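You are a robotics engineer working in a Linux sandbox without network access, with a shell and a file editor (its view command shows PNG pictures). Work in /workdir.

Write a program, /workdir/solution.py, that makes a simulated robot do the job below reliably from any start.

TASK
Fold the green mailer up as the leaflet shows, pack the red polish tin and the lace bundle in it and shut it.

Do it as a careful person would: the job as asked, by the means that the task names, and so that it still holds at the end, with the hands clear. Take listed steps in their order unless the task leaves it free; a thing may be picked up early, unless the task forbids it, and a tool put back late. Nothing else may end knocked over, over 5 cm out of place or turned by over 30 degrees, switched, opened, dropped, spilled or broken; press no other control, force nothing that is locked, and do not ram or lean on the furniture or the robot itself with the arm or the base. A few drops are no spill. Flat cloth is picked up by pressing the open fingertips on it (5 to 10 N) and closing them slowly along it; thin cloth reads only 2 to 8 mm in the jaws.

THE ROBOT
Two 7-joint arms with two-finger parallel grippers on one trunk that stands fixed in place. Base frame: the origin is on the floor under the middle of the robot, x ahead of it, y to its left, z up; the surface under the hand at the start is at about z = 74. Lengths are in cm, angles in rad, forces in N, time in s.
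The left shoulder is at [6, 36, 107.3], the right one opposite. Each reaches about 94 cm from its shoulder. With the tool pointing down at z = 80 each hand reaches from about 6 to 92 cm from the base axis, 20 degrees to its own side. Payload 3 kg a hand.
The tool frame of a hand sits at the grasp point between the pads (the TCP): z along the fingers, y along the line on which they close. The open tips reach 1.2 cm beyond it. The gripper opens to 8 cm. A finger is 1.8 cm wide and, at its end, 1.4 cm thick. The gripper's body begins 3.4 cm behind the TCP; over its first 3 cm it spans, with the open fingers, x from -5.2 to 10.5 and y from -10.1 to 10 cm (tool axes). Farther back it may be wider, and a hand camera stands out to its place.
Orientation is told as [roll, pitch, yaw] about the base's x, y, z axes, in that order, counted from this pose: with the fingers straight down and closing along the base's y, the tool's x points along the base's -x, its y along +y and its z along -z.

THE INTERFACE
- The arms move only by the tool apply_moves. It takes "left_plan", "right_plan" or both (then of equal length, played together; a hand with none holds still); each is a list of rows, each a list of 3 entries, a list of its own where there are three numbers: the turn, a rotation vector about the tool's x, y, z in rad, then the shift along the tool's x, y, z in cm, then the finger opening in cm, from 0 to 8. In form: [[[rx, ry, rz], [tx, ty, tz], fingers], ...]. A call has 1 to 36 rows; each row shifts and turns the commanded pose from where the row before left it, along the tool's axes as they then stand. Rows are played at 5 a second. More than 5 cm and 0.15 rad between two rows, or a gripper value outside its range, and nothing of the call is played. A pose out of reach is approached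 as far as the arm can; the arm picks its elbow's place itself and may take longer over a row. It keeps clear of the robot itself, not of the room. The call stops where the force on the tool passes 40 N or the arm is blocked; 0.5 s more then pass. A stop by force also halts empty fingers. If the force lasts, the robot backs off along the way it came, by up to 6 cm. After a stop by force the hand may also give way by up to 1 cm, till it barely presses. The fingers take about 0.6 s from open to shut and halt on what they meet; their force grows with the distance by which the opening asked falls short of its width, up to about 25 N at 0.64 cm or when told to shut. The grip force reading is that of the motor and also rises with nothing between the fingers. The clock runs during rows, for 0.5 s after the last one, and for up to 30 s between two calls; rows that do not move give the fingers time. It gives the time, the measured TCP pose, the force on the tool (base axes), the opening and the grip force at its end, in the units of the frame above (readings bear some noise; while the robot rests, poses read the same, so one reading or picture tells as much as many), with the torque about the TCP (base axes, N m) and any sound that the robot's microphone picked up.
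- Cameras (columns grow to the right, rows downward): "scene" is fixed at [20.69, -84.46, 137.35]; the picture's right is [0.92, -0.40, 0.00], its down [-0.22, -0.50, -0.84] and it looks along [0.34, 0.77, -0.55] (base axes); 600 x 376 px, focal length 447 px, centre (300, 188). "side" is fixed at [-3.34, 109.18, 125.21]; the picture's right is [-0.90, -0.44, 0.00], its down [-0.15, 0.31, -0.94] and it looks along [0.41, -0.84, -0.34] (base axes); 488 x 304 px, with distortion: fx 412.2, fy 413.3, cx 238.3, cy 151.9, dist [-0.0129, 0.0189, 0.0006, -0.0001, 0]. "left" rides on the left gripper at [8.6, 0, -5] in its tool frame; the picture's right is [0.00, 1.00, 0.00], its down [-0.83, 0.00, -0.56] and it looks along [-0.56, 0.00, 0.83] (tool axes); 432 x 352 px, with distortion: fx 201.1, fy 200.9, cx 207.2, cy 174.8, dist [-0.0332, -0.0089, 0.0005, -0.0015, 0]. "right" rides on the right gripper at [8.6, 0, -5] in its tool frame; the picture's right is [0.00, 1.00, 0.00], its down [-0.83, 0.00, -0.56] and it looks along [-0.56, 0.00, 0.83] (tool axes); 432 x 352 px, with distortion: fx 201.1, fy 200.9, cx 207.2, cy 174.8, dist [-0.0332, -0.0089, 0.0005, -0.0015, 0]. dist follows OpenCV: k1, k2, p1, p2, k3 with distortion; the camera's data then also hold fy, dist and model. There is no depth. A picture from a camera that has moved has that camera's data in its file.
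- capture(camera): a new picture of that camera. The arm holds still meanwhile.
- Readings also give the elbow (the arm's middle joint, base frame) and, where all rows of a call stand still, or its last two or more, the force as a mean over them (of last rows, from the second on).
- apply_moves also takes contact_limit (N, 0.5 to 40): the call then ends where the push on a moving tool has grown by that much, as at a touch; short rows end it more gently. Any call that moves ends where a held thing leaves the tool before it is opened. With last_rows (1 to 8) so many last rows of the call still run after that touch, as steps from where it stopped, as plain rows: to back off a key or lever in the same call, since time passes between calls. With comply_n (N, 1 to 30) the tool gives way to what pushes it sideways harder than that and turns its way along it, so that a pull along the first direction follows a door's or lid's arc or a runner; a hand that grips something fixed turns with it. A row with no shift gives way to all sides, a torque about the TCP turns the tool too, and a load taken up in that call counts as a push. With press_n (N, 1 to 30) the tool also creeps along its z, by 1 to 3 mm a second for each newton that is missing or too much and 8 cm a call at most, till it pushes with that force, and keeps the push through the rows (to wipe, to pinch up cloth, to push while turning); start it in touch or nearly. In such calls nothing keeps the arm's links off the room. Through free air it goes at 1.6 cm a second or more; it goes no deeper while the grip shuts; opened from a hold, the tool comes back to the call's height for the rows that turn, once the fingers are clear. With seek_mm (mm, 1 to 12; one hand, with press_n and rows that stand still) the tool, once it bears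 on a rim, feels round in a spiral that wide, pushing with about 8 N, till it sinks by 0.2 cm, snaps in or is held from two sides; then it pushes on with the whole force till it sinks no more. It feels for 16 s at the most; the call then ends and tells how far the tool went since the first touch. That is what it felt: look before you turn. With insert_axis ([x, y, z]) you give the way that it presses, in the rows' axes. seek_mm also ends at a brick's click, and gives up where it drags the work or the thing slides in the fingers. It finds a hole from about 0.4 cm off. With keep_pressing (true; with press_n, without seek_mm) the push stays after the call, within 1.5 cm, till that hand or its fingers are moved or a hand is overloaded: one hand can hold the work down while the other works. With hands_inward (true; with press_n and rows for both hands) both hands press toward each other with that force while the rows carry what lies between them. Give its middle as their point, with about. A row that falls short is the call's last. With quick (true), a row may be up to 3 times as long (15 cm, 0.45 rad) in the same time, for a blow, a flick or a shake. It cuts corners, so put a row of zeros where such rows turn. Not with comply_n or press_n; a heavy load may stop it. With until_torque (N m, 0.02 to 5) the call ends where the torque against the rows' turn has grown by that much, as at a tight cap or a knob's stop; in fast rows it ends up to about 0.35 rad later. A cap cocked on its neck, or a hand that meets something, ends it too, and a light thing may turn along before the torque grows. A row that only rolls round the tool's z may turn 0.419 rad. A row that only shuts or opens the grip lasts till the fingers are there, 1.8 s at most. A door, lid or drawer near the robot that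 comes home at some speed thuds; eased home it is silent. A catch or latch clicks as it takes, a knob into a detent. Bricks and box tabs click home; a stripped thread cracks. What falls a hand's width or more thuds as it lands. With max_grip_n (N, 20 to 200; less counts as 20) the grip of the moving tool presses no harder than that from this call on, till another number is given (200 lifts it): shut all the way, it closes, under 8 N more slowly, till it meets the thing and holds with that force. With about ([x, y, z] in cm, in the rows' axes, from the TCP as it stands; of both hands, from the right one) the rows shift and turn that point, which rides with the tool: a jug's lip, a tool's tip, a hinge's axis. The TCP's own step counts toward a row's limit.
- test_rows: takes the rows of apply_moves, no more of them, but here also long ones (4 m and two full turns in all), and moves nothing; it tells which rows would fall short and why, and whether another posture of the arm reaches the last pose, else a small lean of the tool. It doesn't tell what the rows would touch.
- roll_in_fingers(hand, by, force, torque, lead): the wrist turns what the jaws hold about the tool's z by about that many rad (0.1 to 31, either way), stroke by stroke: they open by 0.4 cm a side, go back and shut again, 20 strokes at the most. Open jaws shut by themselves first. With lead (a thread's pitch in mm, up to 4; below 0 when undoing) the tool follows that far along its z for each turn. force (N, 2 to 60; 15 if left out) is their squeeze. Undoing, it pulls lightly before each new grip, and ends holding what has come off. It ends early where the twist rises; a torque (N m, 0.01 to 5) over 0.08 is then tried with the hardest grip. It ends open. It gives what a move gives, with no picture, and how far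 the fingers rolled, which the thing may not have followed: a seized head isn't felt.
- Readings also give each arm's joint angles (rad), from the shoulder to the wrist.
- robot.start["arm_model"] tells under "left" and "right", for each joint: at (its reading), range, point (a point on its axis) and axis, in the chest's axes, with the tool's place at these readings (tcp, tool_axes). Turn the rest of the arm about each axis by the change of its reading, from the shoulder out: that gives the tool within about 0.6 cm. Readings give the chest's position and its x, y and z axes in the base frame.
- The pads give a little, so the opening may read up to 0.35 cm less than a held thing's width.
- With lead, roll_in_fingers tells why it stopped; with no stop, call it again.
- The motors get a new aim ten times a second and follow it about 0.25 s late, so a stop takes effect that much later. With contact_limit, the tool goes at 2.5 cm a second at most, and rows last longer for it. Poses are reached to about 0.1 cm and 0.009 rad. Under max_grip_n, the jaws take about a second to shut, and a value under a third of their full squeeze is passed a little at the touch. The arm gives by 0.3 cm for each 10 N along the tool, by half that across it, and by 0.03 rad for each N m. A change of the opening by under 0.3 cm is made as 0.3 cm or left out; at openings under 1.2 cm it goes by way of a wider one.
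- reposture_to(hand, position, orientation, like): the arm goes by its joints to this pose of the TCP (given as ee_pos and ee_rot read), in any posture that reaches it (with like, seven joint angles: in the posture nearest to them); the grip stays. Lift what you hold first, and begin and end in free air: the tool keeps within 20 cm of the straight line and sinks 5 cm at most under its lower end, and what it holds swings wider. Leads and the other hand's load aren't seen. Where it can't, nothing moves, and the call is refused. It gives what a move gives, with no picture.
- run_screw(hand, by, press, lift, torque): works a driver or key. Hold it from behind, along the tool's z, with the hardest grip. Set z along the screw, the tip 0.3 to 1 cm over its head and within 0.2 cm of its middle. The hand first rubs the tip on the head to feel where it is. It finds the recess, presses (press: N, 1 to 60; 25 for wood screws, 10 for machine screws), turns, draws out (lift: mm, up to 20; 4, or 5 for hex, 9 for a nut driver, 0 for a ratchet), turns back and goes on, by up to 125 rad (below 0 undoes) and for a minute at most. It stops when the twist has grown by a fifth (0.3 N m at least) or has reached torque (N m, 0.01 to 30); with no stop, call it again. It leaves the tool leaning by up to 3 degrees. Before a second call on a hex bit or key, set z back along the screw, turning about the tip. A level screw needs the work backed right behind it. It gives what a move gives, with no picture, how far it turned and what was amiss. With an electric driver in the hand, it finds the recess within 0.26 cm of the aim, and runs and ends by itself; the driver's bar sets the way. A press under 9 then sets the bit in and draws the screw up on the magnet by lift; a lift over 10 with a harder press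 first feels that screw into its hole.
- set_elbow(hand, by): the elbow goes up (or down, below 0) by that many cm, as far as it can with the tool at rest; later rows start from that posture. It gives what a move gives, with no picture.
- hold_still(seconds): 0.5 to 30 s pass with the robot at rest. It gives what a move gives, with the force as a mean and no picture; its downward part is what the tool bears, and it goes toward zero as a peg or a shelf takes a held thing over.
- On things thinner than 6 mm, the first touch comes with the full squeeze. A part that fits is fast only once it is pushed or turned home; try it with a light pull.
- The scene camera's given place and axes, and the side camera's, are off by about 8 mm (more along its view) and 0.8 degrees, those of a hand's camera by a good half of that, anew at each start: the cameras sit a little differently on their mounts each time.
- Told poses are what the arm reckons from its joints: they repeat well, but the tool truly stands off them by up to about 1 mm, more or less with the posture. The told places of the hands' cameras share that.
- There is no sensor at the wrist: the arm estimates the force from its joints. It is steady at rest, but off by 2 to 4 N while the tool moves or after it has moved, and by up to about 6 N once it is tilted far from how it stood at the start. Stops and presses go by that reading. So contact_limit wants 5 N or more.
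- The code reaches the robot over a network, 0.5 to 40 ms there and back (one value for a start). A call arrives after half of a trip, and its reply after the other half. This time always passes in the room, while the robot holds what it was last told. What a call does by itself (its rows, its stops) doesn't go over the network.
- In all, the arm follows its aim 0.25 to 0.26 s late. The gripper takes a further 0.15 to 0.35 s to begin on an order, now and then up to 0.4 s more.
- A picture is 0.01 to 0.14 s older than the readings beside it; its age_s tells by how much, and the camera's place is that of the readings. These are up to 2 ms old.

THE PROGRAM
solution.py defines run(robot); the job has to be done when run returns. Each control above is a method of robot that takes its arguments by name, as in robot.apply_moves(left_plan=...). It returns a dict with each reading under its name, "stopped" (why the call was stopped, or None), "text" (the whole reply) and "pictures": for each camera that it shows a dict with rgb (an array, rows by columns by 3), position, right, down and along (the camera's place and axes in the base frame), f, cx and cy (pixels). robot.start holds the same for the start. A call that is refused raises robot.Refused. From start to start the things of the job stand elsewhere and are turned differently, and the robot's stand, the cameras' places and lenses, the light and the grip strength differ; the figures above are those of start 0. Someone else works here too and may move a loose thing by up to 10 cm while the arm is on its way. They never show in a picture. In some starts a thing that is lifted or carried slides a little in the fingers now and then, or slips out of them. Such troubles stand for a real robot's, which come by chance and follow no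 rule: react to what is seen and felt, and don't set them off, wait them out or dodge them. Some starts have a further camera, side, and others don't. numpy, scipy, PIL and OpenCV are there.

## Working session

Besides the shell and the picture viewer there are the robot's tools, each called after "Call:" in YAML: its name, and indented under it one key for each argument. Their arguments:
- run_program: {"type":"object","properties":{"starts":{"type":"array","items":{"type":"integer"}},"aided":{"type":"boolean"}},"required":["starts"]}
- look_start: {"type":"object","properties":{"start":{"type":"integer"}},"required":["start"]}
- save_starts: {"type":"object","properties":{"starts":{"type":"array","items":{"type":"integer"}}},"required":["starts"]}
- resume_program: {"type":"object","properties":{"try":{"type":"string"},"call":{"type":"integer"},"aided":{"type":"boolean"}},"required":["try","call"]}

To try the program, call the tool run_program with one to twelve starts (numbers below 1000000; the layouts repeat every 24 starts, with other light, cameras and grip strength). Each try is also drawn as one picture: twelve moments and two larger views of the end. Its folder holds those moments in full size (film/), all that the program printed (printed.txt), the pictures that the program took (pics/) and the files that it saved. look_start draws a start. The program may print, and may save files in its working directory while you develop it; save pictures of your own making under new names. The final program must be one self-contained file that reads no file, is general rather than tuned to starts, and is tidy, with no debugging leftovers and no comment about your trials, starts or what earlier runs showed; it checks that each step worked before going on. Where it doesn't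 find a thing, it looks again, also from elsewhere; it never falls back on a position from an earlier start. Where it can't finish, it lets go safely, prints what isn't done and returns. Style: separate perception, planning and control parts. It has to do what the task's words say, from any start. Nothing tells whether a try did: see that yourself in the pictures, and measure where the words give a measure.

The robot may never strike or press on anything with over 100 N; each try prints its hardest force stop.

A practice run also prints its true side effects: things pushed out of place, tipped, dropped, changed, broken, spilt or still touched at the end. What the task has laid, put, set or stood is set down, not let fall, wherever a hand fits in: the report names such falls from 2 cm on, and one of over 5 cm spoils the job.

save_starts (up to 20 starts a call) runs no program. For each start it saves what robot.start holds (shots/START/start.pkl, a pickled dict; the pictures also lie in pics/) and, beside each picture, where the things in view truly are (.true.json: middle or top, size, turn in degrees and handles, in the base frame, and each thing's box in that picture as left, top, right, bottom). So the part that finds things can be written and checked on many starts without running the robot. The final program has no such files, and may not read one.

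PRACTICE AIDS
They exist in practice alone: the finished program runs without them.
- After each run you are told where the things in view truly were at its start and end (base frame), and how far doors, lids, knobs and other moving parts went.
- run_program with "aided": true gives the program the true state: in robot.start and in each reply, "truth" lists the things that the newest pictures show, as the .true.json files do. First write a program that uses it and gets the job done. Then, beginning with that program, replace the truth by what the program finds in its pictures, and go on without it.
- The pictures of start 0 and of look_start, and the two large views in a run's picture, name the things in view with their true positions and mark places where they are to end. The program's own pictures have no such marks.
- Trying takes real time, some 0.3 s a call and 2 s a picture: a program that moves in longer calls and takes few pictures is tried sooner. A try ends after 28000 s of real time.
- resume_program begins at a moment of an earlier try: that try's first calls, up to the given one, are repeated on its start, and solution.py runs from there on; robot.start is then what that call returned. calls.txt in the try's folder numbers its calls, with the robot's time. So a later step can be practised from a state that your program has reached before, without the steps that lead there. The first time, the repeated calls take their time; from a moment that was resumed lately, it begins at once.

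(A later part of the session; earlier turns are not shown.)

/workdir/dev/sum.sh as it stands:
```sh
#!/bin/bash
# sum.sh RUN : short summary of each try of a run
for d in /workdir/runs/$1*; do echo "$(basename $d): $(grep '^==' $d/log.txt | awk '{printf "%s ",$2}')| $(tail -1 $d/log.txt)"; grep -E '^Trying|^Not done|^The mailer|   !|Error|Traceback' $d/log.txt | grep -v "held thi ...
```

```bash
cd /workdir; dev/sum.sh 085 | grep -v "out of reach, a"; grep -h -A2 "^   !.*out of reach" runs/085*/log.txt | grep -v '^--' | cut -c1-330 | head -50
```

```text
085_start16: 0 50 76 225 245 283 324 440 | end 548 t839 peak34
    Trying to break the back crease: the lace bundle slipped out of the fingers.
       ! 153  5 (right hand):  at 40 N 
    Trying to lock the left wall: it did not hold.
    Trying to lock the left wall: it did not hold.
    Not done: lock the left wall, fold the right ears in, lock the right wall, pack the lace bundle, pack the tin, fold the tuck flap,
085_start21: 0 51 116 | end 149 t249 peak17
    Not done: break the back crease, raise the front wall, raise the back wall, fold the left ears in, lock the left wall, fold the ri
085_start7: 0 52 66 | end 82 t110 peak2
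    Not done: break the back crease, raise the front wall, raise the back wall, fold the left ears in, lock the left wall, fold the ri
085_start9: 0 50 110 199 218 257 298 363 405 454 492 528 554 569 595 | end 619 t1092 peak22
    Trying to break the back crease: the right hand does not hold the right inner wall.
    The mailer is folded, packed and shut.
   ! 162 left hand out of reach, approached as far as the arm can
     at [33.34 30.61 81.4 ] z [ 0.42 -0.39 -0.82] x [-0.68 -0.73  0.  ] goal [33.02 30.9  81.96] q [-2.    1.06  0.99  2.96 -2.37  0.39  2.04] other [ 46.08 -26.03 112.54] row 8 (row 8: the arm would meet the robot's body; short by 0.7 cm and 0.0 rad)
     T left hand would fall short: row 1 (row 1: the arm would meet the robot's body; short by 0.7 cm and 0.0 rad; another posture of the arm reaches the last pose)
   ! 164 left hand out of reach, approached as far as the arm can
     at [33.28 30.52 82.18] z [ 0.42 -0.39 -0.82] x [-0.68 -0.73  0.  ] goal [ 52.22  35.65 105.86] q [-2.02  1.03  1.03  2.98 -2.34  0.38  2.04] other [ 46.08 -26.03 112.54] row 1 (row 1: the arm would meet the robot's body; short by 3.0 cm and 0.0 rad)
     T left hand would fall short: row 1 (row 1: the arm would meet the robot's body; short by 28.2 cm and 0.0 rad; another posture of the arm reaches the last pose)
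   ! 166 left hand out of reach, approached as far as the arm can
     at [34.46 30.9  84.1 ] z [ 0.41 -0.39 -0.82] x [-0.68 -0.73  0.  ] goal [ 52.65  35.76 112.85] q [-2.06  1.01  1.12  3.   -2.19  0.37  1.96] other [ 46.08 -26.03 112.54] row 1 (row 1: the arm would meet the robot's body; short by 1.8 cm and 0.0 rad)
     T left hand would fall short: row 1 (row 1: the arm would meet the robot's body; short by 34.4 cm and 0.0 rad; another posture of the arm reaches the last pose)
   ! 168 left hand out of reach, approached as far as the arm can
     at [34.47 30.9  84.11] z [ 0.42 -0.39 -0.82] x [-0.68 -0.73  0.  ] goal [ 52.    35.61 105.86] q [-2.06  1.01  1.12  3.   -2.19  0.37  1.96] other [ 46.08 -26.03 112.54] row 1 (row 1: the arm would meet the robot's body; short by 2.5 cm and 0.0 rad)
     T left hand would fall short: row 1 (row 1: the arm would meet the robot's body; short by 28.3 cm and 0.0 rad; another posture of the arm reaches the last pose)
   ! 170 left hand out of reach, approached as far as the arm can
     at [34.47 30.9  84.11] z [ 0.42 -0.39 -0.82] x [-0.68 -0.73  0.  ] goal [ 52.04  35.61 105.86] q [-2.06  1.01  1.12  3.   -2.19  0.37  1.96] other [ 46.08 -26.03 112.54] row 1 (row 1: the arm would meet the robot's body; short by 2.5 cm and 0.0 rad)
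     T left hand would fall short: row 1 (row 1: the arm would meet the robot's body; short by 28.4 cm and 0.0 rad; another posture of the arm reaches the last pose)
   ! 172 left hand out of reach, approached as far as the arm can
     at [34.47 30.9  84.11] z [ 0.42 -0.39 -0.82] x [-0.68 -0.73  0.  ] goal [ 52.66  35.78 112.85] q [-2.06  1.01  1.12  3.   -2.19  0.37  1.96] other [ 46.08 -26.03 112.54] row 1 (row 1: the arm would meet the robot's body; short by 4.3 cm and 0.0 rad)
     T left hand would fall short: row 1 (row 1: the arm would meet the robot's body; short by 34.4 cm and 0.0 rad; another posture of the arm reaches the last pose)
   ! 109 left hand out of reach, approached as far as the arm can
     at [29.41 18.19 87.98] z [ 0.07 -0.03 -1.  ] x [0.41 0.91 0.  ] goal [28.1  18.71 82.78] q [-1.75  0.55  2.12  3.03 -0.99  0.57 -0.69] other [50.59  8.64 74.86] row 1 (row 1: the arm would meet the robot's body; short by 1.0 cm and 0.07 rad)
     T left hand would fall short: row 1 (row 1: the arm would meet the robot's body; short by 5.4 cm and 0.367 rad; another posture of the arm reaches the last pose)
   ! 140 left hand out of reach, approached as far as the arm can
     at [29.34 18.01 88.  ] z [ 0.07 -0.03 -1.  ] x [0.41 0.91 0.  ] goal [28.26 18.72 82.78] q [-1.75  0.55  2.12  3.02 -0.98  0.57 -0.69] other [53.06  7.12 74.93] row 1 (row 1: the arm would meet the robot's body; short by 1.0 cm and 0.07 rad)
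     T left hand would fall short: row 1 (row 1: the arm would meet the robot's body; short by 5.4 cm and 0.367 rad; another posture of the arm reaches the last pose)
   ! 61 left hand out of reach, approached as far as the arm can
     at [33.84 31.81 88.41] z [ 0.  0. -1.] x [-1. -0.  0.] goal [32.75 30.78 86.2 ] q [-2.21  0.66  2.07  3.02 -0.95  0.73  0.77] other [ 45. -30. 112.] row 8 (row 8: the arm would meet the robot's body; short by 2.7 cm and 0.0 rad)
     T left hand would fall short: row 1 (row 1: the arm would meet the robot's body; short by 2.7 cm and 0.0 rad; another posture of the arm reaches the last pose)
   ! 75 left hand out of reach, approached as far as the arm can
     at [33.53 31.47 87.93] z [ 0.  0. -1.] x [-1.  0.  0.] goal [32.75 30.78 86.2 ] q [-2.22  0.63  2.08  3.03 -0.95  0.69  0.78] other [ 45. -30. 112.] row 8 (row 8: the arm would meet the robot's body; short by 2.1 cm and 0.0 rad)
     T left hand would fall short: row 1 (row 1: the arm would meet the robot's body; short by 2.0 cm and 0.0 rad; another posture of the arm reaches the last pose)
   ! 149 right hand out of reach, approached as far as the arm can
     at [ 41.62 -14.91 107.04] z [ 0.29  0.5  -0.82] x [ 0.87 -0.5   0.  ] goal [ 49.56 -22.04 114.89] q [-1.9   0.3   2.28  2.3  -2.86 -0.57  0.67] other [ 42.11  40.59 110.55] row 1 (row 1: joint 5, 6 at its end (1 is at the shoulder); short by 1.9 cm and 0.0 rad)
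     T right hand would fall short: row 1 (row 1: joint 5, 6 at its end (1 is at the shoulder); short by 13.1 cm and 0.0 rad; another posture of the arm reaches the last pose)
   ! 154 right hand out of reach, approached as far as the arm can
     at [ 41.7  -15.02 107.03] z [ 0.29  0.5  -0.82] x [ 0.87 -0.5   0.  ] goal [ 49.67 -22.05 114.92] q [-1.9   0.3   2.28  2.3  -2.86 -0.57  0.67] other [ 46.13  17.89 103.  ] row 1 (row 1: joint 5, 6 at its end (1 is at the shoulder); short by 4.3 cm and 0.0 rad)
     T right hand would fall short: row 1 (row 1: joint 5, 6 at its end (1 is at the shoulder); short by 13.1 cm and 0.0 rad; another posture of the arm reaches the last pose)
   ! 159 right hand out of reach, approached as far as the arm can
     at [ 41.85 -15.16 107.13] z [ 0.3   0.5  -0.81] x [ 0.86 -0.5   0.  ] goal [ 49.65 -22.06 114.91] q [-1.9   0.3   2.27  2.3  -2.86 -0.57  0.66] other [ 48.05  13.33 103.19] row 1 (row 1: joint 5, 6 at its end (1 is at the shoulder); short by 4.2 cm and 0.0 rad)
     T right hand would fall short: row 1 (row 1: joint 5, 6 at its end (1 is at the shoulder); short by 12.8 cm and 0.0 rad; another posture of the arm reaches the last pose)
```

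```bash
cd /workdir && ls && wc -l src/*
```

```text
__pycache__
bak
dev
old
pics
runs
shots
solution.py
src
start0
tmp
  188 src/a_base.py
   57 src/b_model.py
   28 src/c_site.py
  317 src/c_zeyes.py
   87 src/d_arm.py
  268 src/e_fold.py
  234 src/f_place.py
  132 src/g_hands.py
  584 src/h_job.py
 1895 total
```

```bash
cd /workdir && cat src/a_base* src/d_arm*
```

```text
"""Fold a flat mailer blank into a box, pack a tin and a lace bundle in it and shut it.

Units are cm, N and degrees. The mailer's frame has its origin on the table under the middle of
the box's base, X toward the lid, Y to the left of X and Z up. A side is +1 (left) or -1 (right).

The parts: geometry, the mailer's shape, perception, planning (arms, folds, places) and control.
"""
import itertools
import re

import cv2
import numpy as np
from scipy.optimize import least_squares
from scipy.spatial.transform import Rotation

LEFT, RIGHT = "left", "right"
OTHER = {LEFT: RIGHT, RIGHT: LEFT}
SIDE_OF = {LEFT: 1, RIGHT: -1}
HAND_ON = {1: LEFT, -1: RIGHT}
TIN, LACE = "tin", "lace bundle"
WIDTH, RADIUS = {TIN: 5.4, LACE: 2.4}, {TIN: 2.7, LACE: 5.1}
OFFSET = {TIN: 0.0, LACE: 3.0}      # how far from its middle a thing is gripped for packing

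TABLE = 74.0
OVERHEAD = TABLE + 27.8             # nothing on the table reaches this height
CARRIED = 3.0                       # how high the loose things are carried over the table
PARK = {LEFT: (46.0, 42.0, 110.0), RIGHT: (45.0, -30.0, 112.0)}
TOOL_DOWN = np.diag([-1.0, 1.0, -1.0])
TIP = 1.2                           # the finger tips lie this far beyond the TCP
WRIST = 16.0                        # and the wrist this far behind it
FINGER = 1.4                        # thickness of a finger at its tip
CAMERA = np.array([8.6, 0.0, -5.0])  # place of a hand's camera in tool axes
CAMERA_AXES = np.array([(0.0, -0.827, -0.562), (1.0, 0.0, 0.0), (0.0, -0.562, 0.827)])
HAND_HULL = np.array([(x, y, z) for xs, ys, zs in (
    ((-0.9, 0.9), (-5.4, 5.4), (TIP,)), ((-2.2, 2.2), (-10.2, 0.0, 10.2), (-3.4,)),
    ((-3.2, 3.2), (-10.2, 10.2), (-10.5,)), ((-5.2, 10.5), (-1.6, 1.6), (-3.8, -7.8)),
    ((0.0,), (-9.5, 9.5), (-14.0,)), ((-5.5, 5.5), (-5.5, 5.5), (-19.0, -28.0)))
    for x in xs for y in ys for z in zs])


class Failure(Exception):
    """A step could not be done."""


def require(condition, complaint):
    if not condition:
        raise Failure(complaint)


# =================================================================================== geometry

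def sin(deg):
    return np.sin(np.radians(deg))


def cos(deg):
    return np.cos(np.radians(deg))


def wrap(deg):
    return (deg + 180.0) % 360.0 - 180.0


def bearing(vector):
    return float(np.degrees(np.arctan2(vector[1], vector[0])))


def toward(heading):
    return np.array([cos(heading), sin(heading), 0.0])


def polar(centre, radius, deg):
    return centre[0] + radius * cos(deg), centre[1] + radius * sin(deg)


def spin(axis, deg):
    """Rotation matrix about a unit axis."""
    x, y, z = axis
    k = np.array([[0.0, -z, y], [z, 0.0, -x], [-y, x, 0.0]])
    return np.eye(3) + sin(deg) * k + (1.0 - cos(deg)) * k @ k


def yaw(deg):
    return spin((0, 0, 1), deg)


def rotvec(matrix):
    return Rotation.from_matrix(matrix).as_rotvec()


def down(camera_heading):
    """Tool pointing down, with its camera toward this heading."""
    return yaw(camera_heading - 180.0) @ TOOL_DOWN


def lean(heading, deg):
    """Rotation that tips the top of the tool toward this heading."""
    return spin(toward(heading + 90.0), deg)


def pad(rot, opening, heading):
    """Tool coordinates of the end of the pad on the finger that lies toward this heading."""
    return np.array([0.0, np.sign(rot[:, 1] @ toward(heading)) * opening / 2.0, TIP])


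class Pose:
    """Where a hand is to be: TCP position, tool axes and finger opening."""

    def __init__(self, position, rot, opening):
        self.p, self.rot, self.opening = np.array(position, float), rot, float(opening)

    def shifted(self, shift):
        return Pose(self.p + shift, self.rot, self.opening)

    def raised(self, height):
        return self.shifted((0.0, 0.0, height))

    def backed(self, distance):
        return self.shifted(-distance * self.rot[:, 2])

    def opened(self, opening):
        return Pose(self.p, self.rot, opening)

    def hull(self):
        return HAND_HULL @ self.rot.T + self.p

    def over(self, height):
        """Raised until no part of the hand is lower than this height."""
        return self.raised(max(0.0, height - self.hull()[:, 2].min()))

    def blend(self, other, share):
        turn = Rotation.from_rotvec(rotvec(self.rot.T @ other.rot) * share).as_matrix()
        return Pose(self.p + (other.p - self.p) * share, self.rot @ turn, other.opening)

    def steps_to(self, other, step, turn):
        angle = np.degrees(np.linalg.norm(rotvec(self.rot.T @ other.rot)))
        return int(max(1, np.ceil(max(np.linalg.norm(other.p - self.p) / step, angle / turn) - 1e-6)))


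def dense(start, path, step, turn):
    """The poses from start along a path, no farther apart than step and turn."""
    poses = []
    for goal in path:
        count = start.steps_to(goal, step, turn)
        poses += [start.blend(goal, (i + 1) / count) for i in range(count)]
        start = goal
    return poses


class Frame:
    """A frame that stands on the table."""

    def __init__(self, x, y, heading):
        self.origin, self.heading, self.rot = np.array([x, y, TABLE]), float(heading), yaw(heading)

    def world(self, points):
        return np.asarray(points, float) @ self.rot.T + self.origin

    def local(self, points):
        return (np.asarray(points, float) - self.origin) @ self.rot

    def shifted(self, x, y, turn=0.0):
        return Frame(*self.world((x, y, 0.0))[:2], self.heading + turn)

    def blend(self, other, share):
        return Frame(*(self.origin + (other.origin - self.origin) * share)[:2],
                     self.heading + wrap(other.heading - self.heading) * share)

    def distance(self, other, radius=10.0):
        """About how far a point at this radius moves between the two frames."""
        turn = np.radians(wrap(other.heading - self.heading))
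        return float(np.hypot(np.linalg.norm(other.origin - self.origin), radius * turn))

    def pose(self, point, rot, opening, tool_point=(0.0, 0.0, TIP)):
        """The hand pose that puts a point of the tool on a point of this frame."""
        rot = self.rot @ rot
        return Pose(self.world(point) - rot @ np.asarray(tool_point, float), rot, opening)

    def carried(self, pose, goal):
        """A hand pose that moves along when this frame moves to the goal frame."""
        return Pose(goal.world(self.local(pose.p)), goal.rot @ self.rot.T @ pose.rot, pose.opening)

    def tilted(self, pose, heading, offset, deg):
        """A hand pose turned about a line on the table, so that what lies toward heading rises."""
        turn, pivot = lean(self.heading + heading, -deg), self.world(offset * toward(heading))
        return Pose(pivot + turn @ (pose.p - pivot), turn @ pose.rot, pose.opening)



# ============================================================================ planning: arms

class Kinematics:
    """One arm, from the model that the robot tells at the start."""

    def __init__(self, start, hand):
        model = start["arm_model"][hand]
        axes, chest = np.array(start["chest axes"]).T, np.array(start["chest position"])
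        self.zero, self.limits = np.array(model["at"]), np.array(model["range"])
        self.points = np.array(model["point"]) @ axes.T + chest
        self.axes = np.array(model["axis"]) @ axes.T
        self.axes /= np.linalg.norm(self.axes, axis=1)[:, None]
        self.tcp, self.tool = axes @ model["tcp"] + chest, axes @ np.array(model["tool_axes"]).T
        self.hand, self.shoulder = hand, self.points[1]

    def parked(self, pose):
        """The pose with this orientation that has the wrist over the parking place."""
        return Pose(np.add(PARK[self.hand], (0.0, 0.0, WRIST)), pose.rot, pose.opening).backed(-WRIST)

    def way_up(self, pose):
        """The poses by which the hand leaves a pose upward. Near its shoulder it has to go outward as well."""
        cramped = 37.0 - np.linalg.norm((pose.backed(WRIST).p - self.shoulder)[:2])
        if cramped < 0.0:
            return [pose.over(OVERHEAD)]
        outward = toward(bearing(self.parked(pose).p - pose.p))
        return [pose.over(TABLE + 11.0), pose.over(OVERHEAD).shifted(1.2 * cramped * outward)]

    def forward(self, q):
        rot, shift, points, axes = np.eye(3), np.zeros(3), [], []
        turns = Rotation.from_rotvec(self.axes * (q - self.zero)[:, None]).as_matrix()
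        for turn, point, axis in zip(turns, self.points, self.axes):
            points.append(rot @ point + shift)
            axes.append(rot @ axis)
            shift, rot = shift + rot @ (point - turn @ point), rot @ turn
        return rot @ self.tcp + shift, rot @ self.tool, np.array(points), np.array(axes)

    def solve(self, pose, q, rounds=8, swivel=None):
        """Least joint motion from q to the pose; with swivel, the elbow is drawn that far out."""
        for i in range(rounds):
            p, rot, points, axes = self.forward(q)
            error = np.r_[(pose.p - p) / 30.0, rotvec(pose.rot @ rot.T)]
            steering = swivel is not None and i < rounds - 6
            if np.linalg.norm(error) < 1e-3 and not steering:
                break
            jac = np.vstack([np.cross(axes, p - points).T / 30.0, axes.T])
            inverse = jac.T @ np.linalg.inv(jac @ jac.T + 1e-3 * np.eye(6))
            step = inverse @ error
            if steering:
                step += (np.eye(7) - inverse @ jac)[:, 2] * (swivel - q[2])
            q = np.clip(q + step * min(1.0, 0.5 / (np.abs(step).max() + 1e-9)), *self.limits.T)
        return q, np.linalg.norm(error), points

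    def ease(self, q, points):
        """How far a posture is from joint limits, singular wrists and a low or inward elbow."""
        limit = np.minimum(q - self.limits[:, 0], self.limits[:, 1] - q).min()
        elbow = points[3] - points[0]
        return min(limit + 0.25, 0.8 * q[5], (elbow[2] + 10.0) / 25.0, (SIDE_OF[self.hand] * elbow[1] + 25.0) / 25.0)

    def follow(self, q, poses):
        """The worst ease along a path that is tracked from q, and the last posture."""
        worst = 9.0
        for pose in poses:
            q, error, points = self.solve(pose, q)
            worst = min(worst, self.ease(q, points) if error < 4e-3 else -error)
            if worst < 0.0:
                break
        return worst, q

    def posture_for(self, path):
        """How well the arm can follow a path (below 0: not at all), and the parked posture in which to set out."""
        way = self.way_up(path[0])[::-1]
        legs = (dense(self.parked(path[0]), [self.parked(path[0]), way[0]], 8.0, 20.0),
                dense(way[0], way[1:] + path[:1], 8.0, 20.0), dense(path[0], path, 8.0, 20.0))
        best = (-9.0, None)
        for low, swivel, (roll, twist) in itertools.product((2, 1), (1.1, 0.7, 0.2), ((-1, -2.4), (-1, 0.6), (1, -0.8))):
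            before, after = sum(legs[:low], []), sum(legs[low:], [])
            seed = np.array([0.2 - 0.5 * swivel, 0.4 + 0.6 * swivel, swivel, 2.0, roll * swivel, 1.1, twist])
            q = self.solve(before[-1], seed, 24, swivel)[0]
            score = self.follow(q, after)[0]
            if score > best[0] + 0.02:
                on_the_way, q = self.follow(q, before[::-1])
                best = max(best, (min(score, 1.5 * on_the_way), q), key=lambda option: option[0])
            if best[0] > 0.45:
                break
        return best
```

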